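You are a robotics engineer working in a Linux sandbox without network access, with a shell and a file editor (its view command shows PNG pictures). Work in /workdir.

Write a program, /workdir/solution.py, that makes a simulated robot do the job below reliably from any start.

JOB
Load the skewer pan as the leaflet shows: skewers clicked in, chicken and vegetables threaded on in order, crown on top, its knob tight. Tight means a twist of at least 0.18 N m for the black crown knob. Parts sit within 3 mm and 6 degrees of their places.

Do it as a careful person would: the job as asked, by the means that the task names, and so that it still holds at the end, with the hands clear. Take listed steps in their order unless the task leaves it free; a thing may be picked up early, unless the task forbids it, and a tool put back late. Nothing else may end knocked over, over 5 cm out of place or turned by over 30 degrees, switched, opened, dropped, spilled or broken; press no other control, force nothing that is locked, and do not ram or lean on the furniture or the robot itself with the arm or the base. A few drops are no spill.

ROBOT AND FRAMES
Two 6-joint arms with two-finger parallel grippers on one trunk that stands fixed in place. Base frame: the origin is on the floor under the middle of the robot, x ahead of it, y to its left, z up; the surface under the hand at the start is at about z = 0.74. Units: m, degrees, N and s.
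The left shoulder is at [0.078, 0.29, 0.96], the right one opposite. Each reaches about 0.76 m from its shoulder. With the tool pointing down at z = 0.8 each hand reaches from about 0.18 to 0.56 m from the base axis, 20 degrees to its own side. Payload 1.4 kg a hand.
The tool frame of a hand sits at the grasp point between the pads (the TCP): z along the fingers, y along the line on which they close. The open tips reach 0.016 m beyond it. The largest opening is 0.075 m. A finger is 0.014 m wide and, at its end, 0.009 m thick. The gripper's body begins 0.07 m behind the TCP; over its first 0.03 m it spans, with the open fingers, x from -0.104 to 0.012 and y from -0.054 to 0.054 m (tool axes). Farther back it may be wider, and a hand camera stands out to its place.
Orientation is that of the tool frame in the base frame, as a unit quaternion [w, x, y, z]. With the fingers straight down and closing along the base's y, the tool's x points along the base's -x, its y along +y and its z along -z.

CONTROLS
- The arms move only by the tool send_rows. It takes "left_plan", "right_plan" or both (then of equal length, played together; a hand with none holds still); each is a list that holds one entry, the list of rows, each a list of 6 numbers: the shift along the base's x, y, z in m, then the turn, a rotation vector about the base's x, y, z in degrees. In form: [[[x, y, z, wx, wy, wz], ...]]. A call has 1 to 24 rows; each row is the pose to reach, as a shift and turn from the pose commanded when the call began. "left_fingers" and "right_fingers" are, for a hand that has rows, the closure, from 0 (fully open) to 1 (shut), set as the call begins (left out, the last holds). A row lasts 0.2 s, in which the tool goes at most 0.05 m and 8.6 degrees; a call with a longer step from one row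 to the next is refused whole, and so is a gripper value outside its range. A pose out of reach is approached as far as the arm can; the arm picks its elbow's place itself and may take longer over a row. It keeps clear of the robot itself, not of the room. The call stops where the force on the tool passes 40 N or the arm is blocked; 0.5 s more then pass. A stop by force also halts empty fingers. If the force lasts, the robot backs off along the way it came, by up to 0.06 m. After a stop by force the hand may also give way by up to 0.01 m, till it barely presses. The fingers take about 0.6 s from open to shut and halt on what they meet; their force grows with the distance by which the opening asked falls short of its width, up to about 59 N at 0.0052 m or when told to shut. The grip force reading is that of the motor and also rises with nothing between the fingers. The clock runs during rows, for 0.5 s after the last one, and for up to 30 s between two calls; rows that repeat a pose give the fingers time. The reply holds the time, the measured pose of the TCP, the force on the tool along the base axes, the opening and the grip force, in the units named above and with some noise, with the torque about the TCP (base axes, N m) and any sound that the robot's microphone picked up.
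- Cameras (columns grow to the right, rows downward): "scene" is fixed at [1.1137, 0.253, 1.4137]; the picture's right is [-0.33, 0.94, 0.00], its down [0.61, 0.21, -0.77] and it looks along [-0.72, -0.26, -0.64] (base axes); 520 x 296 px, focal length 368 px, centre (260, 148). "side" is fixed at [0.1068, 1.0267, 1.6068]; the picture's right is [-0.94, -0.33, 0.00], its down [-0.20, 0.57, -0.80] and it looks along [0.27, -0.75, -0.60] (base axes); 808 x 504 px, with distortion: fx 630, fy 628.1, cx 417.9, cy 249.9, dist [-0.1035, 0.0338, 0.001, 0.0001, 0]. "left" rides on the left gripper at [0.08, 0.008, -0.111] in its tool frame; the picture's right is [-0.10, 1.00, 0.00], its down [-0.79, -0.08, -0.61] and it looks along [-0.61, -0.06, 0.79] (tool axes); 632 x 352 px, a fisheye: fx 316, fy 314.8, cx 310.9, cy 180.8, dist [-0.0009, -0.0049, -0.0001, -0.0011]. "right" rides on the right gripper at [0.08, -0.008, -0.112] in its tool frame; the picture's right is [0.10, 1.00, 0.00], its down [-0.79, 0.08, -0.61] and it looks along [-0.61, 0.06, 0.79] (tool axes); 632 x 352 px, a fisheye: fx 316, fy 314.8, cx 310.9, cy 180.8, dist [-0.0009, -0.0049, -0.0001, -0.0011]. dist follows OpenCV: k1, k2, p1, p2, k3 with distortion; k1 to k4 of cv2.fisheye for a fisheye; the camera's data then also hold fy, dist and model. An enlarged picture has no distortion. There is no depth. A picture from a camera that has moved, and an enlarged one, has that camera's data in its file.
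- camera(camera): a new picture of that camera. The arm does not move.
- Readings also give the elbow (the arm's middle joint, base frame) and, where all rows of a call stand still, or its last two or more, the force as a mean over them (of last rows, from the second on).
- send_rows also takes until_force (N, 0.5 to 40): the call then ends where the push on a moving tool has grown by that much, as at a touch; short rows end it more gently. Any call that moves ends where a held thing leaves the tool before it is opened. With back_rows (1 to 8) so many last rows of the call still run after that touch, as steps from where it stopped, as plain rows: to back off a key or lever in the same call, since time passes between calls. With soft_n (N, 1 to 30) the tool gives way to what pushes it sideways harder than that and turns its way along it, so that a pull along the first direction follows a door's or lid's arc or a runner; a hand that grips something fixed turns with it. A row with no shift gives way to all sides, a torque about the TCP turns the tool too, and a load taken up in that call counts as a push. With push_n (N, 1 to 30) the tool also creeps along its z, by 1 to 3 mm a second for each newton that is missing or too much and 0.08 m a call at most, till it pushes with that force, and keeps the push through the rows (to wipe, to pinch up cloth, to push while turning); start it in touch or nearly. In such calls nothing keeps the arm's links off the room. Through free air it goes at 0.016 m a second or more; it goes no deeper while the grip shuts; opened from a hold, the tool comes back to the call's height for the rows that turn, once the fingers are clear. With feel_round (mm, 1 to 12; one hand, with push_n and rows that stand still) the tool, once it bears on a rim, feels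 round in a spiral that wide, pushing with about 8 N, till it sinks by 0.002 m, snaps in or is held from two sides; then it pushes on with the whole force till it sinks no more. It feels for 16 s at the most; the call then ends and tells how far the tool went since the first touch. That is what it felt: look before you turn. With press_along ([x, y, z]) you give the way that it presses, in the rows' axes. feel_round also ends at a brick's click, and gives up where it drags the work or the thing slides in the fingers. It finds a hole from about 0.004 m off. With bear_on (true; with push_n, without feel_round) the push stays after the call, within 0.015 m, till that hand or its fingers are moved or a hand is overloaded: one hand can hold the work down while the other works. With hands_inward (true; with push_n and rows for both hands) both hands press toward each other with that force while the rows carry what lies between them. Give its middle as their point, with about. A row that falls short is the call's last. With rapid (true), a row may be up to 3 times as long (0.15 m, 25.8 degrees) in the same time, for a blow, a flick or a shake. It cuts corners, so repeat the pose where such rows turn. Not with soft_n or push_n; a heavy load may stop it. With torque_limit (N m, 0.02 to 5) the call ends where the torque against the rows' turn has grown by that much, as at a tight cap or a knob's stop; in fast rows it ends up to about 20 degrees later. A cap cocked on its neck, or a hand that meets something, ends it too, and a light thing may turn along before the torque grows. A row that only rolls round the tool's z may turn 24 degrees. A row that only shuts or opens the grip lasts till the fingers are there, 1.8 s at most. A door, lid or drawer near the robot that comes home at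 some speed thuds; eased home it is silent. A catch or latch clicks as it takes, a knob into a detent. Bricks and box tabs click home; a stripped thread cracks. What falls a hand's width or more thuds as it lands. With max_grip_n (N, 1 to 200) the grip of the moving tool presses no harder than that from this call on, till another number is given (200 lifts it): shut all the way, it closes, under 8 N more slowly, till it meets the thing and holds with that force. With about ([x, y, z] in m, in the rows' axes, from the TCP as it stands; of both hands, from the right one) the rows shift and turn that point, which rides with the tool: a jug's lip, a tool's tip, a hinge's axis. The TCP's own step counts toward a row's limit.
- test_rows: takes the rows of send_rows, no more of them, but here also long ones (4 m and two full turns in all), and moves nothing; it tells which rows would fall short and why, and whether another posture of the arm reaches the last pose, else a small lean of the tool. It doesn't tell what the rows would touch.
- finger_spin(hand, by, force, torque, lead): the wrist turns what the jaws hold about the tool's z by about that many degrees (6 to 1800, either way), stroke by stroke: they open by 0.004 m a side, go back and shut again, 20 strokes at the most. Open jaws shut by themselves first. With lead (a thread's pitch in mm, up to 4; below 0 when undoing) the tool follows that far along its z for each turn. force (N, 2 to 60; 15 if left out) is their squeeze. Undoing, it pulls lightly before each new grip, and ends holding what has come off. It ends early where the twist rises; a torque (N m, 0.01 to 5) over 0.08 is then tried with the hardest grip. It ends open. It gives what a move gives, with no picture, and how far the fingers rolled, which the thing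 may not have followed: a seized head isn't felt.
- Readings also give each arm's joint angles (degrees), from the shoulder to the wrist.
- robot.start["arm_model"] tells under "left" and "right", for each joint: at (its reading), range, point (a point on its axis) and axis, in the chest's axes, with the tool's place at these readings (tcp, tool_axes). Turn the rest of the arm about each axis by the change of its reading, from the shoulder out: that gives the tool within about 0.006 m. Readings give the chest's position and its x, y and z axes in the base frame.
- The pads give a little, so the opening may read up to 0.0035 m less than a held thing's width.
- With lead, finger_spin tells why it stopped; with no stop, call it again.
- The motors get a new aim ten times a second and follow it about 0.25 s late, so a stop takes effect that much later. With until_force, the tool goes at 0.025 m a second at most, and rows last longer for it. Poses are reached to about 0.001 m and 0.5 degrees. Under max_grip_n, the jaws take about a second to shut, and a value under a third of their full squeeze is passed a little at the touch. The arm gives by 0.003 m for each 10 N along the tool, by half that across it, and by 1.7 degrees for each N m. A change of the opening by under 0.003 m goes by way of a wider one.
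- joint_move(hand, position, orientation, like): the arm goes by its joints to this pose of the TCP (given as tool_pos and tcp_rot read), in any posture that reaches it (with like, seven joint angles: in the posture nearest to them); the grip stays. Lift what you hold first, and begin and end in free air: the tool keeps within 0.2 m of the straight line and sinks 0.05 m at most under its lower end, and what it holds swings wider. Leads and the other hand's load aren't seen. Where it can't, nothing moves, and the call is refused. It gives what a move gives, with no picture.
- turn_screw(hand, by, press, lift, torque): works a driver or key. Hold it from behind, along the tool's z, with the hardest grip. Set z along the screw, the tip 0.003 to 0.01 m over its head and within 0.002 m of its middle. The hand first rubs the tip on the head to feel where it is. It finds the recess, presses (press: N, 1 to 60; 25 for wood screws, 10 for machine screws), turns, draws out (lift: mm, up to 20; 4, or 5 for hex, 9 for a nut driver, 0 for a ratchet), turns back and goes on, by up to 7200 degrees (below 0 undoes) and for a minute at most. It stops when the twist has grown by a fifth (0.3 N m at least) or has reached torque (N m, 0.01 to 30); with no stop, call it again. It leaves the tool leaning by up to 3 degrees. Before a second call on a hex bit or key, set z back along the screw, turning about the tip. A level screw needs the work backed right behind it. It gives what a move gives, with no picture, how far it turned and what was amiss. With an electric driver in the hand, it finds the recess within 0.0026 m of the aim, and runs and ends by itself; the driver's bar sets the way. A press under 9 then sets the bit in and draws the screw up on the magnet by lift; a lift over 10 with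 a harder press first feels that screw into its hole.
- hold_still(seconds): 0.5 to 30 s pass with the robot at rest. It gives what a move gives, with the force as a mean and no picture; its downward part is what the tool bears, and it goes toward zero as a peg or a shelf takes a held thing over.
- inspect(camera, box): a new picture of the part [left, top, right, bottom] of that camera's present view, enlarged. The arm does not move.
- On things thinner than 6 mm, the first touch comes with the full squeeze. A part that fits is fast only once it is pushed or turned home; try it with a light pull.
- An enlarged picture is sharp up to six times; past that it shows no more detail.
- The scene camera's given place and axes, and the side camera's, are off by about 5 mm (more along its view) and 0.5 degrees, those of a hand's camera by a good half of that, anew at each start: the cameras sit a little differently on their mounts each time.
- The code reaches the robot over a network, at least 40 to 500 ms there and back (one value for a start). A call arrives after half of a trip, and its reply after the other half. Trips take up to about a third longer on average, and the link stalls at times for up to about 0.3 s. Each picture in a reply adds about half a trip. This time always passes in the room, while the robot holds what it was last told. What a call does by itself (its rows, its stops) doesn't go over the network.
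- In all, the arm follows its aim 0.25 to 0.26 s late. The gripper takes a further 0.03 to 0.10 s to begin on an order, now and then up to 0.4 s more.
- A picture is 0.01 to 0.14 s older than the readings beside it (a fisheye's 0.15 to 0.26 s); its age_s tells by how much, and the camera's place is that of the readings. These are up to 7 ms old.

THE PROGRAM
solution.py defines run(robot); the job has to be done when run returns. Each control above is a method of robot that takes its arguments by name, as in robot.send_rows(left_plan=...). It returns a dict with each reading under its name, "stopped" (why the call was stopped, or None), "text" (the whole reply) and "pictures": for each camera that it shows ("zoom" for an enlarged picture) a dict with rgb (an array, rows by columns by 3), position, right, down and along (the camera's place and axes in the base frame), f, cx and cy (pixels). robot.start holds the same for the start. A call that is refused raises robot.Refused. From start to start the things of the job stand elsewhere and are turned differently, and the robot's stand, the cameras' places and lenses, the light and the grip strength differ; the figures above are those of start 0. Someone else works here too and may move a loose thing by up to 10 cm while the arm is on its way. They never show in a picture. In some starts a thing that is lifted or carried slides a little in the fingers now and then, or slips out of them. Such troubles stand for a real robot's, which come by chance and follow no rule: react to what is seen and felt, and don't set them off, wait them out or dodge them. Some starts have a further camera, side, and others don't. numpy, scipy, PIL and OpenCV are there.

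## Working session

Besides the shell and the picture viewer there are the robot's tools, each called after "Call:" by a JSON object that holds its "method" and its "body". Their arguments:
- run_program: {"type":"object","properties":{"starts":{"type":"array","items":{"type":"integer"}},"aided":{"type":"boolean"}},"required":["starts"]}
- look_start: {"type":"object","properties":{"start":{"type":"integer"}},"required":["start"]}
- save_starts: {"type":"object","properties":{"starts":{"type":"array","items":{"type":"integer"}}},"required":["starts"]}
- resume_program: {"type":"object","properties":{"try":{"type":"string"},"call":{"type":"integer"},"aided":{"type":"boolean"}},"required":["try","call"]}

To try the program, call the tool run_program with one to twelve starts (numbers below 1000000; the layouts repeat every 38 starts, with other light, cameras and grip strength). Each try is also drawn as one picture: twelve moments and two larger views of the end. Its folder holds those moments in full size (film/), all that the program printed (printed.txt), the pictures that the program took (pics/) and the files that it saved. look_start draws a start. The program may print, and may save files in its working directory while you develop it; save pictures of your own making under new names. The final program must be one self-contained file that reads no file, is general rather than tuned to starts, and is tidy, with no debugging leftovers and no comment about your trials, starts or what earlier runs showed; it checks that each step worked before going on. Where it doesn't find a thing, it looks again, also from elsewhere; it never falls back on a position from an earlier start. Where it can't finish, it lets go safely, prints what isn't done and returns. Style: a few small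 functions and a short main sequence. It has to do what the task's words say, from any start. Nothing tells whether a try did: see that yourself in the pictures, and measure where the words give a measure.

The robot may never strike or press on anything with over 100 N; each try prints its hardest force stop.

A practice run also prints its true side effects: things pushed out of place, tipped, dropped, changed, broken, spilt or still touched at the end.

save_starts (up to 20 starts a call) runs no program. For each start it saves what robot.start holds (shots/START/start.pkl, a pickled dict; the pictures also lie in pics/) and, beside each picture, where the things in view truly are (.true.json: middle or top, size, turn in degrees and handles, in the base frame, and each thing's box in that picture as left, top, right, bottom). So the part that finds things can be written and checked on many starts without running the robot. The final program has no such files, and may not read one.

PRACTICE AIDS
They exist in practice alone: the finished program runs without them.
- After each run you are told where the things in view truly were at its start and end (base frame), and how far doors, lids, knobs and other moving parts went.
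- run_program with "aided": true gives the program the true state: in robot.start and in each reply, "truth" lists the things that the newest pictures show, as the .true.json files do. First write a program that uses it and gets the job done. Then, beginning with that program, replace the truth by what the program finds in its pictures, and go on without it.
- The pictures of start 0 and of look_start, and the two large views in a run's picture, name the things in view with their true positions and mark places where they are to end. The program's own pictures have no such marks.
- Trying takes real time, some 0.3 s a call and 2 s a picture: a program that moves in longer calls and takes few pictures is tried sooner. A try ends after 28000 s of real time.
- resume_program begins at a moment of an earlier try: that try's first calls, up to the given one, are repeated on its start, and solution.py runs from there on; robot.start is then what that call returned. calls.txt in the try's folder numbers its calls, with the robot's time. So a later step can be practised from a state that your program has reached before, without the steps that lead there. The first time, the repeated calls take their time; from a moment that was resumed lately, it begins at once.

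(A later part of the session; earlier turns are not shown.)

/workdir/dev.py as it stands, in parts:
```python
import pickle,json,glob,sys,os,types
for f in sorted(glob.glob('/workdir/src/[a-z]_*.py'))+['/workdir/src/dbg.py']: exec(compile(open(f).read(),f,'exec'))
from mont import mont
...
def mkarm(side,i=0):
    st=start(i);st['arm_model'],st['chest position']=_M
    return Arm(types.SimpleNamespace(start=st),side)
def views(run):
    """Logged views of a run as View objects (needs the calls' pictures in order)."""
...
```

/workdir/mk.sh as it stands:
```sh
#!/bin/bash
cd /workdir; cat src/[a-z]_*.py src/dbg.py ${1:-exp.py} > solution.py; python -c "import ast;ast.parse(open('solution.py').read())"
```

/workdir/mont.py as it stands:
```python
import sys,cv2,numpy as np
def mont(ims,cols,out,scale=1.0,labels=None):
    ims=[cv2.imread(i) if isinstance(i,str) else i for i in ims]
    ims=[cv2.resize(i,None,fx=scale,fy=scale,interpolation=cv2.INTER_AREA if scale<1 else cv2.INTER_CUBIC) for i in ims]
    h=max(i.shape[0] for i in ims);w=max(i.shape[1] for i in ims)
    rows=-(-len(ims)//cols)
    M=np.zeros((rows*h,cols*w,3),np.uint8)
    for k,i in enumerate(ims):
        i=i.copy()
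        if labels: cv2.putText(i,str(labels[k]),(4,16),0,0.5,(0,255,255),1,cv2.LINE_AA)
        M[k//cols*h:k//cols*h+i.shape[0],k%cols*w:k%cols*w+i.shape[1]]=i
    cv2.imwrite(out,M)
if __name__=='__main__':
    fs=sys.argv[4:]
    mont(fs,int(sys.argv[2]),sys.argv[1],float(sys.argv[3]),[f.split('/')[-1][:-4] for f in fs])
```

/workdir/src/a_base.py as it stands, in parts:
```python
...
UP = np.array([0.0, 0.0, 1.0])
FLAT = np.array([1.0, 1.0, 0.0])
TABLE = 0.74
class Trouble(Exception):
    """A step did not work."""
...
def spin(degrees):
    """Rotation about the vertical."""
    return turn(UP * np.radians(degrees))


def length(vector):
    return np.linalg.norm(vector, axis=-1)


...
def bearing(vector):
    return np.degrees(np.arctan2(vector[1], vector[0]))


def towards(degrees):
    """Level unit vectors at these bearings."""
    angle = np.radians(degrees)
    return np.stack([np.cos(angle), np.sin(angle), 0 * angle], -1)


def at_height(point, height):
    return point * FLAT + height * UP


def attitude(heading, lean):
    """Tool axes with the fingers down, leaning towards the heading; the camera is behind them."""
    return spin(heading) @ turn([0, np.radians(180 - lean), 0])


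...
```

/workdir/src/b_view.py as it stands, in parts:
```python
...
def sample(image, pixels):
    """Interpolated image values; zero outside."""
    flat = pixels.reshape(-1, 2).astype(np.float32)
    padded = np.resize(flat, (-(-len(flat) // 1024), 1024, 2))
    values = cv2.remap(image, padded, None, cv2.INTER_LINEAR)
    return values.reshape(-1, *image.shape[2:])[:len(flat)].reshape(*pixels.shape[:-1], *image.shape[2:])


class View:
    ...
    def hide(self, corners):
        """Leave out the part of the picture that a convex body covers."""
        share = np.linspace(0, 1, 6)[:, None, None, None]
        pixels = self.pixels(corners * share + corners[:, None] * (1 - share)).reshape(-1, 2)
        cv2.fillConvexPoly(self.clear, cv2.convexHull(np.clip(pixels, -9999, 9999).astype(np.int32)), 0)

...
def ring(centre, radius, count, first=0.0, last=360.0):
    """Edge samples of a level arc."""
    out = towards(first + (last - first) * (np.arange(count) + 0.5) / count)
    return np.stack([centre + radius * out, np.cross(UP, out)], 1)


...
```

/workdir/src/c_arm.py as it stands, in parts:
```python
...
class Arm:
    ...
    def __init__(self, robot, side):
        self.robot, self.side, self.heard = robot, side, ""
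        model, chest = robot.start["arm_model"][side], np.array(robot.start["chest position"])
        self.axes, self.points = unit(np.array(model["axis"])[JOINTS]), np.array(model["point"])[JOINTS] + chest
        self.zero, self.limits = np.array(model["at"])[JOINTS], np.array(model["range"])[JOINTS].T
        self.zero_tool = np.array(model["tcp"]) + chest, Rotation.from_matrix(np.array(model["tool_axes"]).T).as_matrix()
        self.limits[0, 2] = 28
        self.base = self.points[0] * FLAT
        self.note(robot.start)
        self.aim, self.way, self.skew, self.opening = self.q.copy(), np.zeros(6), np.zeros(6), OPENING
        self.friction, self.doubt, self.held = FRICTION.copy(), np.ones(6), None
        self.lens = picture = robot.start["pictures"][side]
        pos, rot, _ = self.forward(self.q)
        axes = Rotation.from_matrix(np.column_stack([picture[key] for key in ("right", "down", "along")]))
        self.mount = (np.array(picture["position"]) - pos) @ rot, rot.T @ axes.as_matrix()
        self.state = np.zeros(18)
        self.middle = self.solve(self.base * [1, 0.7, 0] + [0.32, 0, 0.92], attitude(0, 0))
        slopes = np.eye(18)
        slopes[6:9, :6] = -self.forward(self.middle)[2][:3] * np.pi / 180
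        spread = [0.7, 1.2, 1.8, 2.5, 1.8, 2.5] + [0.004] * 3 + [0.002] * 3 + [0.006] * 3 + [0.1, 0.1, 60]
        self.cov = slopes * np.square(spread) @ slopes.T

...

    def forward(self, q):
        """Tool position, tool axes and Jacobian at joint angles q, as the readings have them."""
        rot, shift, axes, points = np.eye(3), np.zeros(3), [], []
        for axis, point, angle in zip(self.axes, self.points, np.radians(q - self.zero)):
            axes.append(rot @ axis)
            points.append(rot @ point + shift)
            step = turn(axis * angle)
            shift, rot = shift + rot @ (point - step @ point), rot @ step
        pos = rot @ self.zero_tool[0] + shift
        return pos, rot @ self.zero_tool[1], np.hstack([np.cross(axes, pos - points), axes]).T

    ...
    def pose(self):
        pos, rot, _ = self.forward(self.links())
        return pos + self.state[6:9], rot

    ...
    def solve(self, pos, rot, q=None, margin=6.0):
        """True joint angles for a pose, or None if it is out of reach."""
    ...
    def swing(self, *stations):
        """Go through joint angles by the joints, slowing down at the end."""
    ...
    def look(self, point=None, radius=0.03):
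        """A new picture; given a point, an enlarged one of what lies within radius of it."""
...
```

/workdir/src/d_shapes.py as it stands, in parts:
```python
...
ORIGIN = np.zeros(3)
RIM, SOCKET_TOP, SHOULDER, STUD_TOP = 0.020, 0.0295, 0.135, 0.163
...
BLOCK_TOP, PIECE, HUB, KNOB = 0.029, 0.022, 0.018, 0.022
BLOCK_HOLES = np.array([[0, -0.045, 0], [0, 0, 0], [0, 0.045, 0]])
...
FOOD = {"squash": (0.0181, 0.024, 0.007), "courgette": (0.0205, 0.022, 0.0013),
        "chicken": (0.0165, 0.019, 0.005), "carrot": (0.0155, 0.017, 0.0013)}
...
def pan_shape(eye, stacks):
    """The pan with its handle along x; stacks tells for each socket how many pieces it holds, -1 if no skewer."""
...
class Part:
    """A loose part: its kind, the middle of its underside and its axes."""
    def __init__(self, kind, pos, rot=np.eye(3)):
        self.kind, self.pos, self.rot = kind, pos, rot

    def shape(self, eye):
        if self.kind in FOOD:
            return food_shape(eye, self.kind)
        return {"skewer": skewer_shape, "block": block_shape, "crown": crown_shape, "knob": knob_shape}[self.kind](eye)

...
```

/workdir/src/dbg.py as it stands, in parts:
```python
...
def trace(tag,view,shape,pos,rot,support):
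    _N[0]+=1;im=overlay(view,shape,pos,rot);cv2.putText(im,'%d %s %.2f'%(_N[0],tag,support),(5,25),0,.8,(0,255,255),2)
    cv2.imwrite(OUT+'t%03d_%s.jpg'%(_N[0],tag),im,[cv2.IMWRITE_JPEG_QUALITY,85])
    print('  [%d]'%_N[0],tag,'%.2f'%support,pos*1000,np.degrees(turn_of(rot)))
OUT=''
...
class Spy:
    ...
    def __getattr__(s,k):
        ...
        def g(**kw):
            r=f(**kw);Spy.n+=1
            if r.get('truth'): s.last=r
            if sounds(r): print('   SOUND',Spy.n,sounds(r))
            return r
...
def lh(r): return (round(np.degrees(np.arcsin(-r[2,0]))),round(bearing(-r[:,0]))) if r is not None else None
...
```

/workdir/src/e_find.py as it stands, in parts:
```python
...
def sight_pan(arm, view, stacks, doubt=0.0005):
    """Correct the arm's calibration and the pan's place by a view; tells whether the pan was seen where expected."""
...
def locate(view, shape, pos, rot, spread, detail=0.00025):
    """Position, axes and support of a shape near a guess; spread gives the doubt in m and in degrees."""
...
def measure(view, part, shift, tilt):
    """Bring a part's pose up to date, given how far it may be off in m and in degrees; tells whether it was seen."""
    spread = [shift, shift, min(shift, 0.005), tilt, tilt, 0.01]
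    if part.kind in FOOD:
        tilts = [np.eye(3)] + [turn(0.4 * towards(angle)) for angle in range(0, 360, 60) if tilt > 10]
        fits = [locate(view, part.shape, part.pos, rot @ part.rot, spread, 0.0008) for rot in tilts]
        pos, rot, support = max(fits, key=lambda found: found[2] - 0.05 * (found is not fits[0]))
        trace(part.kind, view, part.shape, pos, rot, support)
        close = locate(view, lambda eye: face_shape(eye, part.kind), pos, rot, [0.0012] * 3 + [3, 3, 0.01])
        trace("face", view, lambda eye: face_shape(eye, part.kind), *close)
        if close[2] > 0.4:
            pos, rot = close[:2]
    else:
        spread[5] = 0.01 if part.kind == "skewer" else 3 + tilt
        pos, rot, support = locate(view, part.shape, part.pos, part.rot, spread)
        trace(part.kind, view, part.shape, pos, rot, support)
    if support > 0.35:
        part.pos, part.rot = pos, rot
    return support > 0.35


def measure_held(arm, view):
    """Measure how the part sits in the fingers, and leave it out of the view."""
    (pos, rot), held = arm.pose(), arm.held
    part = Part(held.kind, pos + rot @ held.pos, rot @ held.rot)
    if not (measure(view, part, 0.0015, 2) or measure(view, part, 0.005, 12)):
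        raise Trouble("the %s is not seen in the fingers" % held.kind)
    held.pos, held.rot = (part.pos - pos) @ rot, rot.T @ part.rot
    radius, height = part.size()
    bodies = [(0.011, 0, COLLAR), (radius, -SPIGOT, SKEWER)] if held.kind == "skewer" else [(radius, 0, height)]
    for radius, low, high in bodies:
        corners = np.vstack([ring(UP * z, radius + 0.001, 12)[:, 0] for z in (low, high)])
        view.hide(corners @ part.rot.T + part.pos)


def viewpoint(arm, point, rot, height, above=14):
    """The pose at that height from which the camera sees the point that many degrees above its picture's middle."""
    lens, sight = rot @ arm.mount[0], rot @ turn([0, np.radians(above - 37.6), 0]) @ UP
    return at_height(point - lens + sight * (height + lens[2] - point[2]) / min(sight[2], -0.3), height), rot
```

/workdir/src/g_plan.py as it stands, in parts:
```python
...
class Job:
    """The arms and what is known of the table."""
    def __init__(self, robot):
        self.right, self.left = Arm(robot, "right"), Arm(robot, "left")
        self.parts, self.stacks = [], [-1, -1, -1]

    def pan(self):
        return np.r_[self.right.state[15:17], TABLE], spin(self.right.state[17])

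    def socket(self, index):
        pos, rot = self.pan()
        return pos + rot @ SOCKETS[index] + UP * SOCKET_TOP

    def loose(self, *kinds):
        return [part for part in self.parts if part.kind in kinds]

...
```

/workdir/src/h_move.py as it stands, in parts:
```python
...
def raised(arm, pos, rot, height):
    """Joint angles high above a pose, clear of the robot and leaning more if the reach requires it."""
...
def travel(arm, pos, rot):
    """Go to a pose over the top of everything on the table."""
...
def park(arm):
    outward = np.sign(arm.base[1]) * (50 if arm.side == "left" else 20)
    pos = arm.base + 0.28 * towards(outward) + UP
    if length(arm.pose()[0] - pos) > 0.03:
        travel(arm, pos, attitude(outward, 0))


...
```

View /workdir/pics/m.png

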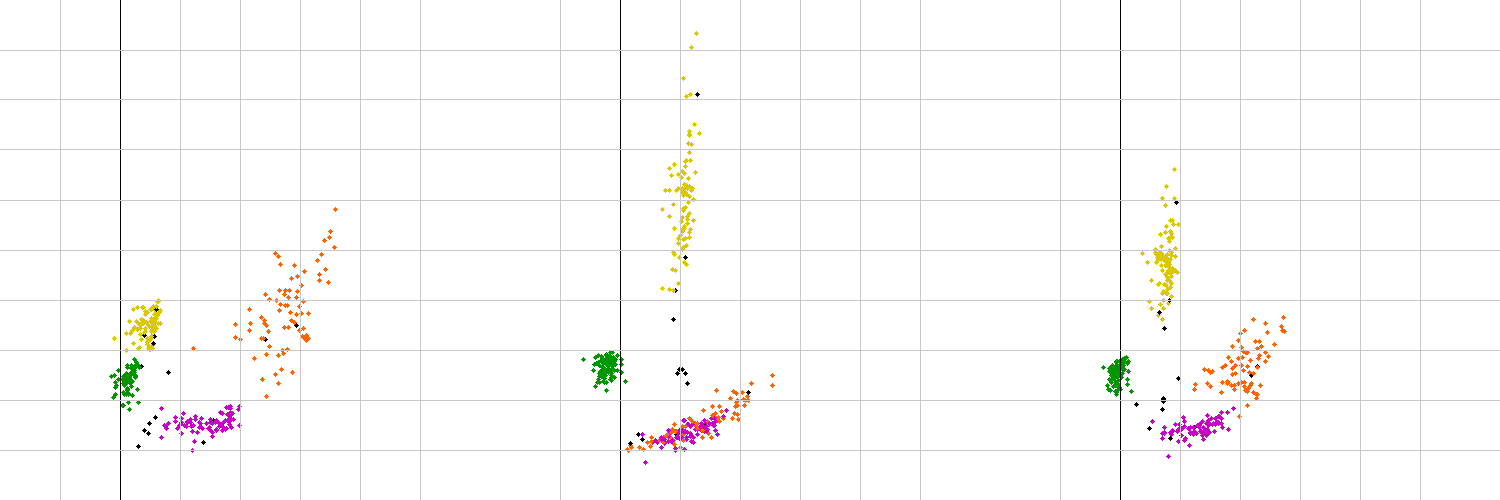

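```bash
cd /workdir; cat > src/f_search.py <<'E'


# ---------------------------------------------------------------- searching

CELL = 0.002
# Mean and spread of the log ratios red to green and green to blue, on the cut face and at the skin.
TINTS = {"courgette": ([0.03, 0.29, -0.04, 0.34], [0.04, 0.07, 0.05, 0.08]),
         "squash": ([0.1, 0.5, 0.21, 1.0], [0.05, 0.08, 0.06, 0.25]),
         "chicken": ([0.3, 0.11, 0.22, 0.07], [0.08, 0.045, 0.1, 0.08]),
         "carrot": ([0.56, 0.55, 0.28, 0.15], [0.11, 0.16, 0.15, 0.15])}


def blurred(image, width):
    return cv2.blur(image.astype(np.float32), (int(width / CELL) | 1,) * 2)


class Chart:
    """A view redrawn as a map of a level plane, as far as the camera looks down steeply on it."""

    def __init__(self, view, height, reach=0.36):
        steps = np.arange(-reach, reach, CELL)
        self.points = at_height(view.pos, TABLE + height) + np.stack(np.meshgrid(steps, steps, 0), -1)[:, :, 0]
        pixels = view.pixels(self.points)
        self.clear = sample(view.clear, pixels) * (length((self.points - view.pos) * FLAT) < reach)
        self.rgb, self.height = sample(view.rgb, pixels).astype(np.float32), height
        self.grey = np.median(view.rgb[view.clear > 0.5], 0) + 1
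        even = (self.rgb / self.grey).astype(np.float32)
        self.light = even.max(-1)
        self.colour = np.ptp(even, axis=-1) / (self.light + 0.3) * self.clear
        soft = cv2.GaussianBlur(np.sqrt(self.rgb * 128), (0, 0), 0.8)
        self.slopes = [cv2.Sobel(soft, -1, dx, 1 - dx) * 0.25 for dx in (1, 0)]

    def peaks(self, score, least, count):
        """The cells of the highest local maxima."""
        rows, columns = np.nonzero((score >= cv2.dilate(score, np.ones((15, 15)))) & (score > least))
        return sorted(zip(rows, columns), key=lambda cell: -score[cell])[:count]

    def matches(self, shape, period, weight):
        """The likeliest poses of a shape that repeats after period degrees, where the weight allows it."""
        edges, (gx, gy), size, maps = shape(UP + 0.001), self.slopes, len(self.clear), []
        edges = edges[np.abs(edges[:, 0, 2] - self.height) < 0.005]
        for nx, ny, _ in towards(np.arange(90.0, 270, 15)).astype(np.float32):
            across = np.maximum(length(gx * nx + gy * ny) - 1.5 * length(gy * nx - gx * ny), 0)
            maps.append(np.pad(cv2.dilate(across / (across + 8) * self.clear, np.ones((2, 2))), 100))
        best, angles = 0 * self.clear, 0 * self.clear
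        for angle in np.arange(0, period, 0.25 / length(edges[:, 0] * FLAT).max()):
            spots, ways = (edges @ spin(angle).T).transpose(1, 2, 0)
            cells = zip(np.rint(bearing(ways) / 15).astype(int) % 12, *np.rint(spots[:2] / CELL).astype(int) + 100)
            score = sum(maps[way][y:y + size, x:x + size] for way, x, y in cells) / len(edges) * np.clip(weight, 0, 1)
            best, angles = np.maximum(best, score), np.where(score > best, angle, angles)
        trace_peaks(self, shape, best)
        return [(at_height(self.points[cell], TABLE), spin(angles[cell])) for cell in self.peaks(best, 0.28, 2)]

    def holes(self):
        """Where there are even, coloured discs with a dark middle."""
        def around(image, radius):
            return [np.roll(image, tuple(shift), (0, 1))
                    for shift in np.rint(towards(np.arange(0, 360, 30.0))[:, :2] * radius / CELL).astype(int)]

        rim = np.sort(around(cv2.blur(self.light * self.clear, (2, 2)), 0.01), 0)[1]
        depth = (rim - cv2.GaussianBlur(self.light, (0, 0), 0.7)) / (rim + 0.3) * self.clear
        colour = np.mean(around(self.colour, 0.01) + around(self.colour, 0.02), 0)
        return [self.points[cell] for cell in self.peaks(depth * np.minimum(colour, 0.15), 0.042, 14)]

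    def surfaces(self):
        """Points of a coarse grid with nothing near them, and those that lie on something bright like the board."""
        rough = (length(np.dstack(self.slopes)) > 9) | (self.colour > 0.2) | (self.clear < 0.5)
        bright = (self.light > 1.35) & (self.colour < 0.15) & (self.clear > 0.5)
        return [self.points[::5, ::5][mask[::5, ::5]]
                for mask in (blurred(rough, 0.07) < 0.003, blurred(bright, 0.01) > 0.9)]


def kind_of(view, top, grey):
    """Which food has its hole at this point, by its colours; None if it is like none."""
    colours = [sample(view.rgb, view.pixels(ring(top - UP * depth, radius, 24)[:, 0]))
               for radius, depth in ((0.0105, 0), (0.02, 0.004))]
    tint = np.median(-np.diff(np.log((np.array(colours) + 1.0) / grey ** 0.8)), 1).ravel()
    odds = {kind: length((tint - mean) / spread) for kind, (mean, spread) in TINTS.items()}
    trace_tint(tint, odds)
    return min(odds, key=odds.get) if min(odds.values()) < 4.5 else None


def spot_pan(job, arm, view):
    """Look for the pan anywhere in the view; tells whether it is there."""
    chart = Chart(view, RIM)
    for pos, rot in chart.matches(pan_outline, 360, 1.5 * blurred((chart.light < 0.8) * chart.clear, 0.12)):
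        fits = [locate(view, lambda eye: pan_shape(eye, job.stacks), pos, rot, [0.004] * 3 + [tilt, tilt, 4])
                for tilt in (1, 3)]
        pos, rot, support = max(fits, key=lambda found: found[2])
        trace("spot", view, lambda eye: pan_shape(eye, job.stacks), pos, rot, support)
        if support > 0.4:
            arm.expect_pan(pos, bearing(rot[:, 0]), 0.04)
            return sight_pan(arm, view, job.stacks)
    return False


def spot_food(job, arm, view):
    chart = Chart(view, PIECE + 0.005)
    for top in chart.holes():
        if all(length((part.pos - top) * FLAT) > 0.03 for part in job.loose(*FOOD)):
            close = arm.look(top, 0.04)
            part = Part(kind_of(close, top, chart.grey), top - UP * PIECE)
            if part.kind and measure(close, part, 0.003, 15):
                job.parts.append(part)


def spot_hardware(job, arm, view, kind):
    """Look for the block, the crown or the knob, and keep the most convincing sighting."""
    height, period, radius = {"block": (BLOCK_TOP, 180, 0.08), "crown": (0.004, 120, 0.08), "knob": (KNOB, 60, 0.03)}[kind]
    known = job.loose(kind)
    if known and known[0].support > 0.7:
        return
    chart = Chart(view, height)
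    weight = 8 * blurred(chart.colour, 0.04) - 0.4 if kind == "block" else 1.6 - 10 * blurred(chart.colour, 0.03)
    if kind == "knob":
        weight = np.minimum(weight, 2.2 - 1.5 * blurred(chart.light, 0.02))
    for x, y, _, size in job.columns(*known):
        weight = weight * (np.hypot(*(chart.points[..., :2] - [x, y]).transpose(2, 0, 1)) > size + 0.008)
    for pos, rot in chart.matches(Part(kind, ORIGIN).shape, period, weight):
        part = Part(kind, pos, rot)
        if measure(arm.look(pos + UP * height, radius), part, 0.003, 1) and all(part.support > old.support for old in known):
            job.parts = [other for other in job.parts if other.kind != kind] + [part]
            known = [part]


def spot_skewers(job, arm, view):
    for block in job.loose("block"):
        for hole in block.pos + BLOCK_HOLES @ block.rot.T + UP * BLOCK_TOP:
            part = Part("skewer", hole)
            unknown = all(length((other.pos - hole) * FLAT) > 0.025 for other in job.loose("skewer"))
            if unknown and sample(view.clear, view.pixels(hole[None])) > 0.5 and measure(
                    arm.look(hole + UP * 0.05, 0.08), part, 0.002, 1) and part.support > 0.5:
                job.parts.append(part)
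E
cat > src/i_survey.py <<'E'


# ---------------------------------------------------------------- surveying

# Places of the left hand (x, y), its heading and its lean; the right hand's are mirrored.
OVERLOOKS = [(0.42, 0.2, 0, -5), (0.4, 0.3, -90, -10), (0.3, 0.22, 0, -15), (0.36, 0.08, -70, -10)]


def overlooks(job, arm):
    """Take the camera over its half of the table, from other places in each survey, and yield the views."""
    side = np.sign(arm.base[1])
    for x, y, heading, lean in OVERLOOKS:
        pos = np.array([x, side * y, 1.04]) + 0.05 * min(job.surveys - 1, 1) * towards(110.0 * job.surveys)
        arm.swing(raised(arm, *arm.pose(), 1.0), raised(arm, pos, attitude(side * heading, lean), 1.04))
        yield overview(arm)


def overview(arm):
    view = arm.look()
    if arm.held:
        hide_held(arm, view)
    return view


def calibrate(job, arm):
    """Learn from several views of the pan where the hand and its camera truly are."""
    middle, seen = np.r_[arm.state[15:17], TABLE + 0.03], 0
    for swerve, lean, height in (0, 10, 1.02), (-45, 0, 1.0), (-15, 30, 1.02), (45, 0, 1.0), (15, 20, 1.08):
        for more in range(0, 50, 5):
            pos, rot = viewpoint(arm, middle, attitude(bearing(middle - arm.base) + swerve, lean + more), height)
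            q = arm.solve(pos, rot, arm.middle)
            if q is not None and length((pos - arm.base) * FLAT) > 0.2:
                arm.swing(q)
                seen += sight_pan(arm, overview(arm), job.stacks)
                break
    if seen < 2:
        raise Trouble("the %s hand does not see the pan" % arm.side)


def find_pan(job):
    job.surveys += 1
    park(job.left)
    if not any(spot_pan(job, job.right, view) for view in overlooks(job, job.right)):
        raise Trouble("the pan is not found")
    calibrate(job, job.right)


def scan(job, arm):
    for view in overlooks(job, arm):
        for index, count in enumerate(job.stacks):
            if count > 0:
                view.hide(np.vstack([ring(job.socket(index) + UP * z, 0.028, 12)[:, 0] for z in (0, 0.005 + PIECE * count)]))
        spot_food(job, arm, view)
        for kind in ("block", "crown", "knob"):
            if kind not in job.mounted:
                spot_hardware(job, arm, view, kind)
        spot_skewers(job, arm, view)
        bare, bright = Chart(view, 0.005).surfaces()
        job.bare, job.bright = np.vstack([job.bare, bare]), np.vstack([job.bright, bright])


def survey(job):
    """Find the pan and, unless the right hand holds something, all the loose parts anew."""
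    find_pan(job)
    if job.right.held:
        return
    job.parts, job.bare, job.bright = [], np.zeros((0, 3)), np.zeros((0, 3))
    scan(job, job.right)
    if sum(job.stacks) < 12:
        park(job.right)
        job.left.expect_pan(job.pan()[0], job.right.state[17], 0.002)
        travel(job.left, job.left.base + [0.25, -0.15, 1.04], attitude(-35, 10))
        calibrate(job, job.left)
        scan(job, job.left)
    trace_parts(job)
E
python - <<'E'
def sub(f,a,b):
    s=open(f).read();assert a in s,(f,a);open(f,'w').write(s.replace(a,b))
sub('src/c_arm.py','''    def forward(self, q):''','''    def expect_pan(self, pos, angle, doubt):
        self.state[15:], self.cov[15:], self.cov[:, 15:] = [*pos[:2], angle], 0, 0
        self.cov[15:, 15:] = np.diag([doubt, doubt, 1 + 100 * doubt]) ** 2

    def forward(self, q):''')
sub('src/c_arm.py'," + [0.006] * 3 + [0.1, 0.1, 60]"," + [0.006] * 3 + [0] * 3")
sub('src/d_shapes.py',"self.kind, self.pos, self.rot = kind, pos, rot","self.kind, self.pos, self.rot, self.support = kind, pos, rot, 0.0")
sub('src/e_find.py',"        part.pos, part.rot = pos, rot\n","        part.pos, part.rot, part.support = pos, rot, support\n")
sub('src/e_find.py','''    radius, height = part.size()
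    bodies''','''    hide_held(arm, view)


def hide_held(arm, view):
    (pos, rot), held = arm.pose(), arm.held
    radius, height = held.size()
    bodies''')
sub('src/e_find.py',"view.hide(corners @ part.rot.T + part.pos)","view.hide((corners @ held.rot.T + held.pos) @ rot.T + pos)")
sub('src/g_plan.py',"self.parts, self.stacks = [], [-1, -1, -1]","self.parts, self.stacks, self.mounted, self.surveys = [], [-1, -1, -1], [], 0\n        self.bare = self.bright = np.zeros((0, 3))")
E
cat >> src/dbg.py <<'E'
def trace_peaks(ch,shape,best): print('  peaks',getattr(getattr(shape,'__self__',0),'kind','pan'),[(np.round(ch.points[c][:2],2).tolist(),round(float(best[c]),2)) for c in ch.peaks(best,.15,3)])
def trace_tint(t,odds): print('  tint',t*100,{k[:3]:round(v,1) for k,v in odds.items()})
def trace_parts(job):
    T=list(TRUE.values());out=[]
    for p in job.parts:
        d=[length((np.array(t['centre'])-p.pos)*FLAT) for t in T if p.kind in t['name']]
        out.append('%s %.2f t%d %s'%(p.kind[:4],p.support,p.tilt(),'%d'%(min(d)*1000) if d else np.round(p.pos[:2]*1000)))
    print('PARTS',len(out),out)
    pickle.dump(dict(parts=[(p.kind,p.pos,p.rot,p.support) for p in job.parts],bare=job.bare,bright=job.bright,states=(job.left.state,job.right.state)),open(OUT+'survey%d.pkl'%job.surveys,'wb'))
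TRUE={}
E
python - <<'E'
s=open('/workdir/src/dbg.py').read()
s=s.replace("            if r.get('truth'): s.last=r\n","            if r.get('truth'): s.last=r;TRUE.update({(t['name'],round(t['centre'][0],2),round(t['centre'][1],2)):t for t in r['truth']})\n")
open('/workdir/src/dbg.py','w').write(s)
E
cat > exp.py <<'E'
def run(robot):
    robot=Spy(robot);job=Job(robot)
    survey(job);print(Spy.me.last['clock']);print('.'*1500)
E
./mk.sh; cat > s4.py <<'E'
from dev import *
for side in 'left','right':
    A=mkarm(side,0);sg=np.sign(A.base[1])
    for x,y,h,l in OVERLOOKS:
        q=raised(A,np.array([x,sg*y,1.04]),attitude(sg*h,l),1.04);p,r,_=A.forward(q);print(q,p,lh(r))
E
python s4.py
```

```text
[13.02 18.18 69.18 77.53 88.03 13.05] [0.41 0.20 1.04] (15, 0)
[ 12.86  10.62  82.16  81.66 101.54 -77.00] [0.40 0.30 1.04] (-13, -89)
[12.37 -4.08 94.45 80.43 84.34 11.84] [0.29 0.22 1.04] (11, 0)
[ 42.45  20.73  66.38  81.88  96.78 -27.24] [0.35 0.08 1.04] (13, -70)
[13.08 18.20 69.15 77.53 88.02 13.12] [ 0.41 -0.20  1.04] (15, 0)
[ 12.94  10.66  82.09  81.70 101.53 -76.92] [ 0.40 -0.30  1.04] (-13, 89)
[12.45 -4.06 94.43 80.42 84.31 11.93] [ 0.29 -0.22  1.04] (11, 0)
[ 42.48  20.83  66.23  81.94  96.76 -27.19] [ 0.35 -0.08  1.04] (13, 70)
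```

```bash
cd /workdir; cat > s4.py <<'E'
from dev import *
import itertools
A=mkarm('left',0);print(A.limits)
G=np.mgrid[.13:.78:.025,-.08:.56:.025].reshape(2,-1).T;G=np.c_[G,0*G[:,0]+.765];G=G[(length((G-A.base)*FLAT)<.72)&(length((G-A.base)*FLAT)>.1)]
C=[]
for x,y,h,l,z in itertools.product((.25,.32,.4,.48),(0,.1,.2,.3,.4,.5),(0,-45,-90,-120,45,90),(0,-15,-25),(1.0,1.05)):
    try: q=raised(A,np.array([x,y,z]),attitude(h,l),z)
    except Trouble: continue
    A.q=q;v=A.view(A.lens)
    ok=np.all([sample(v.clear,v.pixels(G+d))>.5 for d in .028*towards(np.arange(0,360,60.))],0)&(length((G-v.pos)*FLAT)<.3)
    # beam
    s=(.80-G[:,2])/(v.pos[2]-G[:,2]);ok&=(G[:,0]-.02+s*(v.pos[0]-G[:,0])>.11)
    C.append(((x,y,h,l,z),ok,lh(A.forward(q)[1]),v.pos))
O=np.array([c[1] for c in C]).astype(int);print(len(C),len(G))
f=lambda n:np.interp(n,[0,1,2,3],[0,1,1.35,1.45]).sum(-1)
for K in 4,5:
    best=None
    for t in range(20):
        s=list(np.random.randint(len(C),size=K))
        for it in range(3*K):
            k=it%K;s[k]=np.argmax(f(O[s[:k]+s[k+1:]].sum(0)+O))
        if best is None or f(O[s].sum(0))>f(O[best].sum(0)): best=s
    n=O[best].sum(0);print(K,[(n>=k).mean() for k in(1,2,3)],G[n==0][:,:2].tolist()[:20])
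    for k in best: print(C[k][0],C[k][2],C[k][3])
E
python s4.py | cut -c1-400
```

```text
[[-148.00  -88.00   28.00  -88.00    2.00 -118.00]
 [ 173.00  118.00  175.00   88.00  178.00  118.00]]/workdir/dev.py:43: RuntimeWarning: invalid value encountered in arccos
  def lh(r): return (round(np.degrees(np.arccos(-r[2,2]))*np.sign(-r[2,0]+1e-9)),round(bearing(-r[:,0]))) if r is not None else None
Traceback (most recent call last):
  File "/workdir/s4.py", line 13, in <module>
    C.append(((x,y,h,l,z),ok,lh(A.forward(q)[1]),v.pos))
                             ~~^^^^^^^^^^^^^^^^^
  File "/workdir/dev.py", line 43, in lh
    def lh(r): return (round(np.degrees(np.arccos(-r[2,2]))*np.sign(-r[2,0]+1e-9)),round(bearing(-r[:,0]))) if r is not None else None
                       ~~~~~^^^^^^^^^^^^^^^^^^^^^^^^^^^^^^^^^^^^^^^^^^^^^^^^^^^^^^
ValueError: cannot convert float NaN to integer
```

```bash
cd /workdir; sed -i '$d' dev.py; python s4.py | cut -c1-400
```

```text
[[-148.00  -88.00   28.00  -88.00    2.00 -118.00]
 [ 173.00  118.00  175.00   88.00  178.00  118.00]]
766 647
4 [np.float64(0.8964451313755796), np.float64(0.321483771251932), np.float64(0.013910355486862442)] [[0.13, -0.08], [0.13, -0.055], [0.13, -0.03], [0.13, -0.0049999999999999906], [0.13, 0.020000000000000004], [0.13, 0.045], [0.13, 0.07000000000000002], [0.13, 0.09500000000000001], [0.13, 0.12000000000000001], [0.155, -0.08], [0.155, -0.055], [0.155, -0.03], [0.155, -0.0049999999999999906], [0.155,
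(0.48, 0.1, 90, -25, 1.05) (-28, 86) [0.45 0.08 1.18]
(0.48, 0.3, -120, -25, 1.05) (-25, -120) [0.50 0.32 1.19]
(0.4, 0.1, -120, -25, 1.05) (-24, -113) [0.38 0.14 1.18]
(0.4, 0.4, -90, -25, 1.05) (-26, -88) [0.40 0.42 1.19]
5 [np.float64(0.9242658423493045), np.float64(0.5363214837712519), np.float64(0.09119010819165378)] [[0.13, -0.08], [0.13, -0.055], [0.13, -0.03], [0.13, -0.0049999999999999906], [0.13, 0.020000000000000004], [0.13, 0.045], [0.13, 0.07000000000000002], [0.13, 0.09500000000000001], [0.155, -0.08], [0.155, -0.055], [0.155, -0.03], [0.155, -0.0049999999999999906], [0.155, 0.020000000000000004], [0.18
(0.4, 0.4, -90, -25, 1.05) (-26, -88) [0.40 0.42 1.19]
(0.48, 0.3, -90, -25, 1.05) (-24, -83) [0.44 0.33 1.18]
(0.48, 0.1, 90, -25, 1.05) (-28, 86) [0.45 0.08 1.18]
(0.48, 0.3, -120, -25, 1.05) (-25, -120) [0.50 0.32 1.19]
(0.4, 0.1, -120, -15, 1.05) (-14, -116) [0.40 0.16 1.18]
```

```bash
cd /workdir; python - <<'E'
def sub(f,a,b):
    s=open(f).read();assert a in s,(f,a);open(f,'w').write(s.replace(a,b))
sub('src/i_survey.py',"[(0.42, 0.2, 0, -5), (0.4, 0.3, -90, -10), (0.3, 0.22, 0, -15), (0.36, 0.08, -70, -10)]","[(0.48, 0.28, -110, -25), (0.42, 0.08, -110, -20), (0.32, 0.2, -100, -25), (0.36, 0.42, -90, -25),\n             (0.48, 0.12, 90, -25)]")
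sub('src/i_survey.py',"side * y, 1.04]","side * y, 1.05]")
sub('src/i_survey.py',"lean), 1.04))","lean), 1.05))")
E
./mk.sh
```

```text
(no output)
```

Call:
{"method": "run_program", "body": {"starts": [2,15,24], "aided": true}}

```text
start 2: the program crashed; ended at 140 s after 82 calls; force stops 0; side effects: none; picture: runs/025_start2/film.png
truly, at the start (base frame, m): skewer pan middle [0.429, -0.15, 0.821], turned -84.0 degrees; squash round middle [0.485, 0.053, 0.751], turned 70.0 degrees; chicken chunk middle [0.222, 0.208, 0.761], turned 168.0 degrees; courgette round middle [0.175, 0.269, 0.751], turned 175.0 degrees; carrot round middle [0.312, 0.118, 0.761], turned 144.0 degrees; courgette round middle [0.394, 0.346, 0.761], turned 59.0 degrees; chicken chunk middle [0.384, 0.419, 0.751], turned -163.0 degrees; courgette round middle [0.313, 0.283, 0.761], turned -6.0 degrees; squash round middle [0.528, 0.239, 0.751], turned 20.0 degrees; carrot round middle [0.472, 0.17, 0.751], turned -179.0 degrees; chicken chunk middle [0.231, 0.412, 0.751], turned 20.0 degrees; carrot round middle [0.231, 0.126, 0.761], turned 166.0 degrees; squash round middle [0.401, 0.099, 0.761], turned 95.0 degrees; three-armed crown middle [0.215, -0.227, 0.749], turned 65.0 degrees; steel skewer middle [0.257, 0.005, 0.823], turned -87.0 degrees; steel skewer middle [0.259, -0.04, 0.823], turned -87.0 degrees
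truly, at the end (base frame, m): skewer pan middle [0.429, -0.15, 0.821], turned -84.0 degrees; squash round middle [0.485, 0.053, 0.751], turned 70.0 degrees; chicken chunk middle [0.222, 0.208, 0.761], turned 168.0 degrees; courgette round middle [0.175, 0.269, 0.751], turned 175.0 degrees; carrot round middle [0.312, 0.118, 0.761], turned 144.0 degrees; courgette round middle [0.394, 0.346, 0.761], turned 59.0 degrees; chicken chunk middle [0.384, 0.419, 0.751], turned -163.0 degrees; courgette round middle [0.313, 0.283, 0.761], turned -6.0 degrees; squash round middle [0.528, 0.239, 0.751], turned 20.0 degrees; carrot round middle [0.472, 0.17, 0.751], turned -179.0 degrees; chicken chunk middle [0.231, 0.412, 0.751], turned 20.0 degrees; carrot round middle [0.231, 0.126, 0.761], turned 166.0 degrees; squash round middle [0.401, 0.099, 0.761], turned 95.0 degrees; three-armed crown middle [0.215, -0.227, 0.749], turned 65.0 degrees; steel skewer middle [0.257, 0.005, 0.823], turned -87.0 degrees; steel skewer middle [0.259, -0.04, 0.823], turned -87.0 degrees
9.2 745.2] [-36.4  17.1   3.5]
  [45] face 0.18 [761.2 108.4 746.7] [-33.1  19.3   4.7]
  peaks knob [([0.81, 0.23], 0.5), ([0.76, 0.25], 0.47), ([0.23, 0.48], 0.45)]
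  [46] knob 0.25 [816.7 223.3 743.5] [ 0.2  0.2 16.2]
  [47] knob 0.18 [761.7 242.5 739.6] [ 0.2 -0.1 29.9]
  tint [50.0 42.5  8.9  0.3] {'cou': np.float64(12.9), 'squ': np.float64(9.2), 'chi': np.float64(7.6), 'car': np.float64(1.9)}
  [48] carrot 0.94 [231.9 132.0 745.9] [-1.4  4.6  0.0]
  [49] face 0.83 [231.3 132.0 746.7] [-0.6  3.4  0.0]
  peaks knob [([0.64, -0.02], 0.46), ([0.64, -0.06], 0.44), ([0.61, -0.02], 0.43)]
  [50] knob 0.26 [642.1 -21.4 739.6] [ 0.3  0.1 30.5]
  [51] knob 0.30 [646.3 -50.8 741.4] [-0.4  0.0 58.7]
  tint [27.3  7.9 18.3  0.9] {'cou': np.float64(9.1), 'squ': np.float64(7.5), 'chi': np.float64(1.1), 'car': np.float64(4.1)}
  [52] chicken 0.70 [223.8 214.2 745.5] [-0.0  5.8 -0.0]
  [53] face 0.90 [222.0 213.4 745.9] [1.2 2.0 0.1]
  tint [ 2.0 26.3 -4.5 39.8] {'cou': np.float64(0.9), 'squ': np.float64(5.9), 'chi': np.float64(6.9), 'car': np.float64(5.9)}
  [54] courgette 0.91 [317.4 284.4 744.5] [-5.6 -3.1 -0.6]
  [55] face 0.51 [317.2 285.2 744.9] [-4.8 -3.3 -0.7]
  peaks knob [([0.61, 0.18], 0.45), ([-0.01, 0.3], 0.36), ([0.2, 0.19], 0.34)]
  [56] knob 0.31 [608.4 174.4 742.2] [ 0.0 -0.3 31.4]
  [57] knob 0.21 [-13.2 300.4 742.2] [-0.1  0.1 58.8]
  peaks knob [([0.5, 0.56], 0.54), ([0.5, 0.49], 0.45), ([0.21, 0.49], 0.43)]
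  [58] knob 0.22 [501.2 555.2 738.1] [-0.1  0.1 15.5]
  [59] knob 0.20 [499.6 489.2 739.1] [ 0.0 -0.0 42.7]
  peaks knob [([0.63, -0.04], 0.51), ([0.69, 0.02], 0.46), ([0.62, -0.01], 0.46)]
  [60] knob 0.34 [629.8 -42.5 740.2] [-0.4 -0.2 44.4]
  [61] knob 0.28 [689.3  23.8 740.5] [-0.2 -0.1 31.8]
PARTS 17 ['squa 0.95 t1 4', 'squa 1.00 t3 10', 'carr 0.93 t3 9', 'carr 0.96 t3 4', 'bloc 0.97 t0 [260.0 -37.0]', 'knob 0.66 t0 [ 351.0 -258.0]', 'skew 0.84 t0 42', 'skew 0.90 t0 2', 'crow 0.75 t0 15', 'skew 0.72 t0 6', 'squa 0.89 t2 5', 'cour 0.88 t1 5', 'cour 0.84 t3 9', 'chic 0.49 t40 486', 'carr 0.94 t3 5', 'chic 0.70 t2 5', 'cour 0.91 t5 4']
Traceback (most recent call last):
  File "solution.py", line 1256, in run
    survey(job);print(Spy.me.last['clock']);print('.'*1500)
                      ~~~~~~~~~~~^^^^^^^^^
KeyError: 'clock'

start 15: the program crashed; ended at 140 s after 80 calls; force stops 0; side effects: none; picture: runs/025_start15/film.png
truly, at the start (base frame, m): skewer pan middle [0.679, 0.0, 0.821], turned -45.0 degrees; squash round middle [0.462, 0.039, 0.756], turned 67.0 degrees; chicken chunk middle [0.365, 0.228, 0.761], turned -121.0 degrees; courgette round middle [0.315, 0.322, 0.761], turned -157.0 degrees; carrot round middle [0.342, -0.024, 0.751], turned -27.0 degrees; courgette round middle [0.319, 0.076, 0.761], turned 77.0 degrees; chicken chunk middle [0.243, 0.093, 0.751], turned 53.0 degrees; courgette round middle [0.432, -0.05, 0.751], turned 5.0 degrees; squash round middle [0.543, 0.237, 0.751], turned -10.0 degrees; carrot round middle [0.479, 0.391, 0.751], turned 112.0 degrees; chicken chunk middle [0.14, 0.224, 0.751], turned 48.0 degrees; carrot round middle [0.203, 0.288, 0.751], turned -147.0 degrees; squash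 round middle [0.457, 0.192, 0.761], turned 30.0 degrees; three-armed crown middle [0.676, -0.257, 0.749], turned -52.0 degrees; steel skewer middle [0.521, -0.077, 0.823], turned -39.0 degrees; steel skewer middle [0.557, -0.105, 0.823], turned -39.0 degrees
truly, at the end (base frame, m): skewer pan middle [0.679, 0.0, 0.821], turned -45.0 degrees; squash round middle [0.462, 0.039, 0.756], turned 67.0 degrees; chicken chunk middle [0.365, 0.228, 0.761], turned -121.0 degrees; courgette round middle [0.315, 0.322, 0.761], turned -157.0 degrees; carrot round middle [0.342, -0.024, 0.751], turned -27.0 degrees; courgette round middle [0.319, 0.076, 0.761], turned 77.0 degrees; chicken chunk middle [0.243, 0.093, 0.751], turned 53.0 degrees; courgette round middle [0.432, -0.05, 0.751], turned 5.0 degrees; squash round middle [0.543, 0.237, 0.751], turned -10.0 degrees; carrot round middle [0.479, 0.391, 0.751], turned 112.0 degrees; chicken chunk middle [0.14, 0.224, 0.751], turned 48.0 degrees; carrot round middle [0.203, 0.288, 0.751], turned -147.0 degrees; squash round middle [0.457, 0.192, 0.761], turned 30.0 degrees; three-armed crown middle [0.676, -0.257, 0.749], turned -52.0 degrees; steel skewer middle [0.521, -0.077, 0.823], turned -39.0 degrees; steel skewer middle [0.557, -0.105, 0.823], turned -39.0 degrees
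-5.6   0.0]
  [43] face 0.32 [659.9 251.3 744.5] [-10.9  -4.0   0.1]
  peaks knob [([0.26, 0.52], 0.49), ([0.63, 0.26], 0.46), ([0.64, 0.34], 0.44)]
  [44] knob 0.26 [263.1 524.9 739.7] [-0.2  0.0 -0.6]
  [45] knob 0.31 [628.7 272.2 740.0] [-0.4  0.1 42.6]
  tint [36.9 12.8 11.9  3.9] {'cou': np.float64(10.1), 'squ': np.float64(8.2), 'chi': np.float64(1.4), 'car': np.float64(3.4)}
  [46] chicken 0.65 [369.5 231.3 745.8] [ 9.0  0.9 -0.2]
  [47] face 0.82 [369.3 230.5 745.6] [ 9.8  0.5 -0.1]
  tint [ 2.5 31.8 -8.4 41.6] {'cou': np.float64(1.4), 'squ': np.float64(6.1), 'chi': np.float64(7.8), 'car': np.float64(5.9)}
  [48] courgette 0.95 [322.3  74.1 744.0] [ 0.3  0.3 -0.0]
  [49] face 0.69 [321.8  73.4 744.8] [ 0.3  1.3 -0.0]
  tint [35.7 13.4 22.0  7.4] {'cou': np.float64(10.5), 'squ': np.float64(7.8), 'chi': np.float64(0.9), 'car': np.float64(3.3)}
  [50] chicken 0.77 [249.2  91.1 745.2] [-5.5  3.2  0.0]
  [51] face 0.99 [248.7  91.0 745.3] [-4.4  1.3 -0.1]
  peaks knob [([0.23, 0.05], 0.34), ([0.19, 0.09], 0.32), ([0.16, 0.09], 0.32)]
  [52] knob 0.13 [226.9  49.4 739.8] [ 0.0  0.0 14.6]
  [53] knob 0.09 [180.5  93.2 743.1] [-0.1 -0.2 13.5]
  peaks knob [([0.62, 0.27], 0.54), ([0.0, 0.35], 0.41), ([-0.02, 0.3], 0.38)]
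  [54] knob 0.24 [624.5 272.7 743.9] [-0.1  0.2  2.0]
  [55] knob 0.20 [  3.1 344.3 740.5] [ 0.0 -0.1 58.1]
  peaks knob [([0.26, 0.54], 0.52), ([0.31, 0.49], 0.45), ([0.68, 0.31], 0.4)]
  [56] knob 0.29 [256.4 533.4 739.5] [ 0.1 -0.1  0.6]
  [57] knob 0.30 [303.4 483.6 739.5] [ 0.2 -0.1 29.5]
  peaks knob [([0.63, 0.27], 0.46), ([0.8, 0.17], 0.4), ([0.79, 0.14], 0.4)]
  [58] knob 0.40 [629.7 269.9 740.2] [-0.4  0.2 31.1]
  [59] knob 0.19 [801.6 169.9 743.9] [-0.1  0.4 41.6]
PARTS 18 ['crow 0.83 t0 15', 'squa 0.88 t17 3', 'cour 0.91 t5 3', 'squa 0.95 t2 7', 'bloc 0.91 t0 [ 560.0 -104.0]', 'skew 0.96 t0 47', 'skew 0.84 t0 3', 'skew 0.97 t0 4', 'carr 0.93 t0 2', 'knob 0.54 t0 [ 779.0 -152.0]', 'cour 0.91 t0 2', 'squa 0.88 t1 0', 'carr 0.93 t5 5', 'carr 1.00 t6 6', 'chic 0.46 t13 295', 'chic 0.65 t9 4', 'cour 0.95 t1 3', 'chic 0.77 t4 6']
Traceback (most recent call last):
  File "solution.py", line 1256, in run
    survey(job);print(Spy.me.last['clock']);print('.'*1500)
                      ~~~~~~~~~~~^^^^^^^^^
KeyError: 'clock'

start 24: the program crashed; ended at 118 s after 80 calls; force stops 0; side effects: none; picture: runs/025_start24/film.png
truly, at the start (base frame, m): skewer pan middle [0.462, -0.258, 0.821], turned -79.0 degrees; squash round middle [0.423, 0.157, 0.761], turned 145.0 degrees; chicken chunk middle [0.154, 0.129, 0.751], turned -54.0 degrees; courgette round middle [0.609, 0.185, 0.751], turned 38.0 degrees; carrot round middle [0.319, 0.143, 0.761], turned -65.0 degrees; courgette round middle [0.528, 0.29, 0.751], turned 30.0 degrees; chicken chunk middle [0.207, 0.314, 0.751], turned 121.0 degrees; courgette round middle [0.517, 0.042, 0.751], turned 54.0 degrees; squash round middle [0.31, 0.223, 0.761], turned 40.0 degrees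; carrot round middle [0.367, 0.082, 0.761], turned -48.0 degrees; chicken chunk middle [0.235, 0.168, 0.761], turned 121.0 degrees; carrot round middle [0.179, -0.075, 0.751], turned 14.0 degrees; squash round middle [0.567, -0.056, 0.751], turned 119.0 degrees; three-armed crown middle [0.238, -0.412, 0.749], turned -86.0 degrees; steel skewer middle [0.285, -0.108, 0.823], turned -82.0 degrees; steel skewer middle [0.291, -0.152, 0.823], turned -82.0 degrees
truly, at the end (base frame, m): skewer pan middle [0.462, -0.258, 0.821], turned -79.0 degrees; squash round middle [0.423, 0.157, 0.761], turned 145.0 degrees; chicken chunk middle [0.154, 0.129, 0.751], turned -54.0 degrees; courgette round middle [0.609, 0.185, 0.751], turned 38.0 degrees; carrot round middle [0.319, 0.143, 0.761], turned -65.0 degrees; courgette round middle [0.528, 0.29, 0.751], turned 30.0 degrees; chicken chunk middle [0.207, 0.314, 0.751], turned 121.0 degrees; courgette round middle [0.517, 0.042, 0.751], turned 54.0 degrees; squash round middle [0.31, 0.223, 0.761], turned 40.0 degrees; carrot round middle [0.367, 0.082, 0.761], turned -48.0 degrees; chicken chunk middle [0.235, 0.168, 0.761], turned 121.0 degrees; carrot round middle [0.179, -0.075, 0.751], turned 14.0 degrees; squash round middle [0.567, -0.056, 0.751], turned 119.0 degrees; three-armed crown middle [0.238, -0.412, 0.749], turned -86.0 degrees; steel skewer middle [0.285, -0.108, 0.823], turned -82.0 degrees; steel skewer middle [0.291, -0.152, 0.823], turned -82.0 degrees
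 [ 6.9 58.4 15.3 70.4] {'cou': np.float64(7.4), 'squ': np.float64(1.9), 'chi': np.float64(13.5), 'car': np.float64(5.9)}
  [48] squash 0.86 [311.0 228.3 746.0] [ 0.3 -0.4  0.0]
  [49] face 0.61 [310.4 229.1 747.1] [ 2.1  1.6 -0.0]
  tint [35.4 12.7  9.7  0.3] {'cou': np.float64(9.8), 'squ': np.float64(8.2), 'chi': np.float64(1.7), 'car': np.float64(3.6)}
  [50] chicken 0.64 [162.2 133.6 745.5] [ 0.8 -4.3  0.9]
  [51] face 0.82 [161.1 133.9 746.2] [ 0.5 -4.5  0.9]
  peaks knob [([0.65, -0.03], 0.47), ([0.22, 0.36], 0.36), ([0.16, 0.09], 0.33)]
  [52] knob 0.35 [651.3 -26.8 738.1] [-0.1  0.0 27.8]
  [53] knob 0.24 [217.8 369.2 744.9] [-0.4 -0.1 46.6]
  peaks knob [([0.21, 0.37], 0.44), ([-0.03, 0.35], 0.37), ([-0.03, 0.3], 0.37)]
  [54] knob 0.22 [209.2 375.8 740.9] [ 0.1 -0.1 15.1]
  [55] knob 0.16 [-30.1 350.1 740.7] [ 0.0 -0.1 57.9]
  peaks knob [([0.5, 0.46], 0.51), ([0.21, 0.46], 0.42), ([0.28, 0.38], 0.32)]
  [56] knob 0.24 [496.4 452.9 739.5] [ 0.2 -0.1 16.0]
  [57] knob 0.27 [208.5 455.5 740.4] [ 0.2  0.0 30.1]
  tint [ -1.0  16.3 -11.4  36.7] {'cou': np.float64(2.6), 'squ': np.float64(7.6), 'chi': np.float64(6.4), 'car': np.float64(6.5)}
  [58] courgette 0.93 [606.9 180.9 743.7] [-2.1  3.6 -0.0]
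  [59] face 0.91 [607.5 181.4 744.2] [-1.0  2.2  0.0]
  tint [10.1  8.1 11.9  7.0] {'cou': np.float64(5.8), 'squ': np.float64(6.6), 'chi': np.float64(2.8), 'car': np.float64(5.2)}
  [60] chicken 0.57 [231.6 166.5 746.0] [0.9 5.6 0.0]
  [61] face 0.82 [231.0 166.6 746.4] [ 0.6  3.5 -0.0]
  peaks knob [([0.74, -0.1], 0.51), ([0.74, 0.02], 0.5), ([0.65, -0.01], 0.49)]
  [62] knob 0.33 [ 734.1 -105.5  740.7] [-0.2  0.1 62.9]
  [63] knob 0.33 [737.3  19.6 740.8] [-0.2  0.0 18.0]
PARTS 19 ['crow 0.74 t0 15', 'knob 0.66 t0 [ 266.0 -304.0]', 'cour 0.87 t1 4', 'squa 0.96 t3 11', 'carr 0.96 t3 7', 'squa 0.93 t1 4', 'carr 0.95 t3 4', 'chic 0.53 t57 490', 'bloc 0.95 t0 [ 296.0 -152.0]', 'skew 0.81 t0 46', 'skew 0.82 t0 5', 'skew 0.90 t0 3', 'cour 0.88 t7 5', 'chic 0.78 t7 1', 'carr 0.86 t3 2', 'squa 0.86 t2 6', 'chic 0.64 t4 8', 'cour 0.93 t2 3', 'chic 0.57 t3 4']
Traceback (most recent call last):
  File "solution.py", line 1256, in run
    survey(job);print(Spy.me.last['clock']);print('.'*1500)
                      ~~~~~~~~~~~^^^^^^^^^
KeyError: 'clock'
```

```bash
cd /workdir; cat >> src/dbg.py <<'E'
_print=print
def print(*a):
    with open(OUT+'log.txt','a') as f: _print(*a,file=f)
E
echo 'print=_print' >> dev.py; sed -i 's/round(v,1) for k,v in odds/round(float(v),1) for k,v in odds/' src/dbg.py
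cat > s5.py <<'E'
from dev import *
ims=[]
for run in sys.argv[1:]:
    V=[v for v in views(run) if not v.log['zoom'] and v.log['side']=='left'][-5:]
    for v in V:
        im=v.rgb[:,:,::-1].copy();im[v.clear<.5]//=2
        for p in Chart(v,.027).holes(): cv2.circle(im,tuple(int(a) for a in v.pixels(p)),14,(255,0,255),1)
        ims.append(im)
ims=[ims[k*5+j] for j in range(5) for k in range(len(sys.argv)-1)]
mont(ims,3,'pics/m.png',.9)
E
python s5.py 025_start2 025_start15 025_start24
```

```text
(no output)
```

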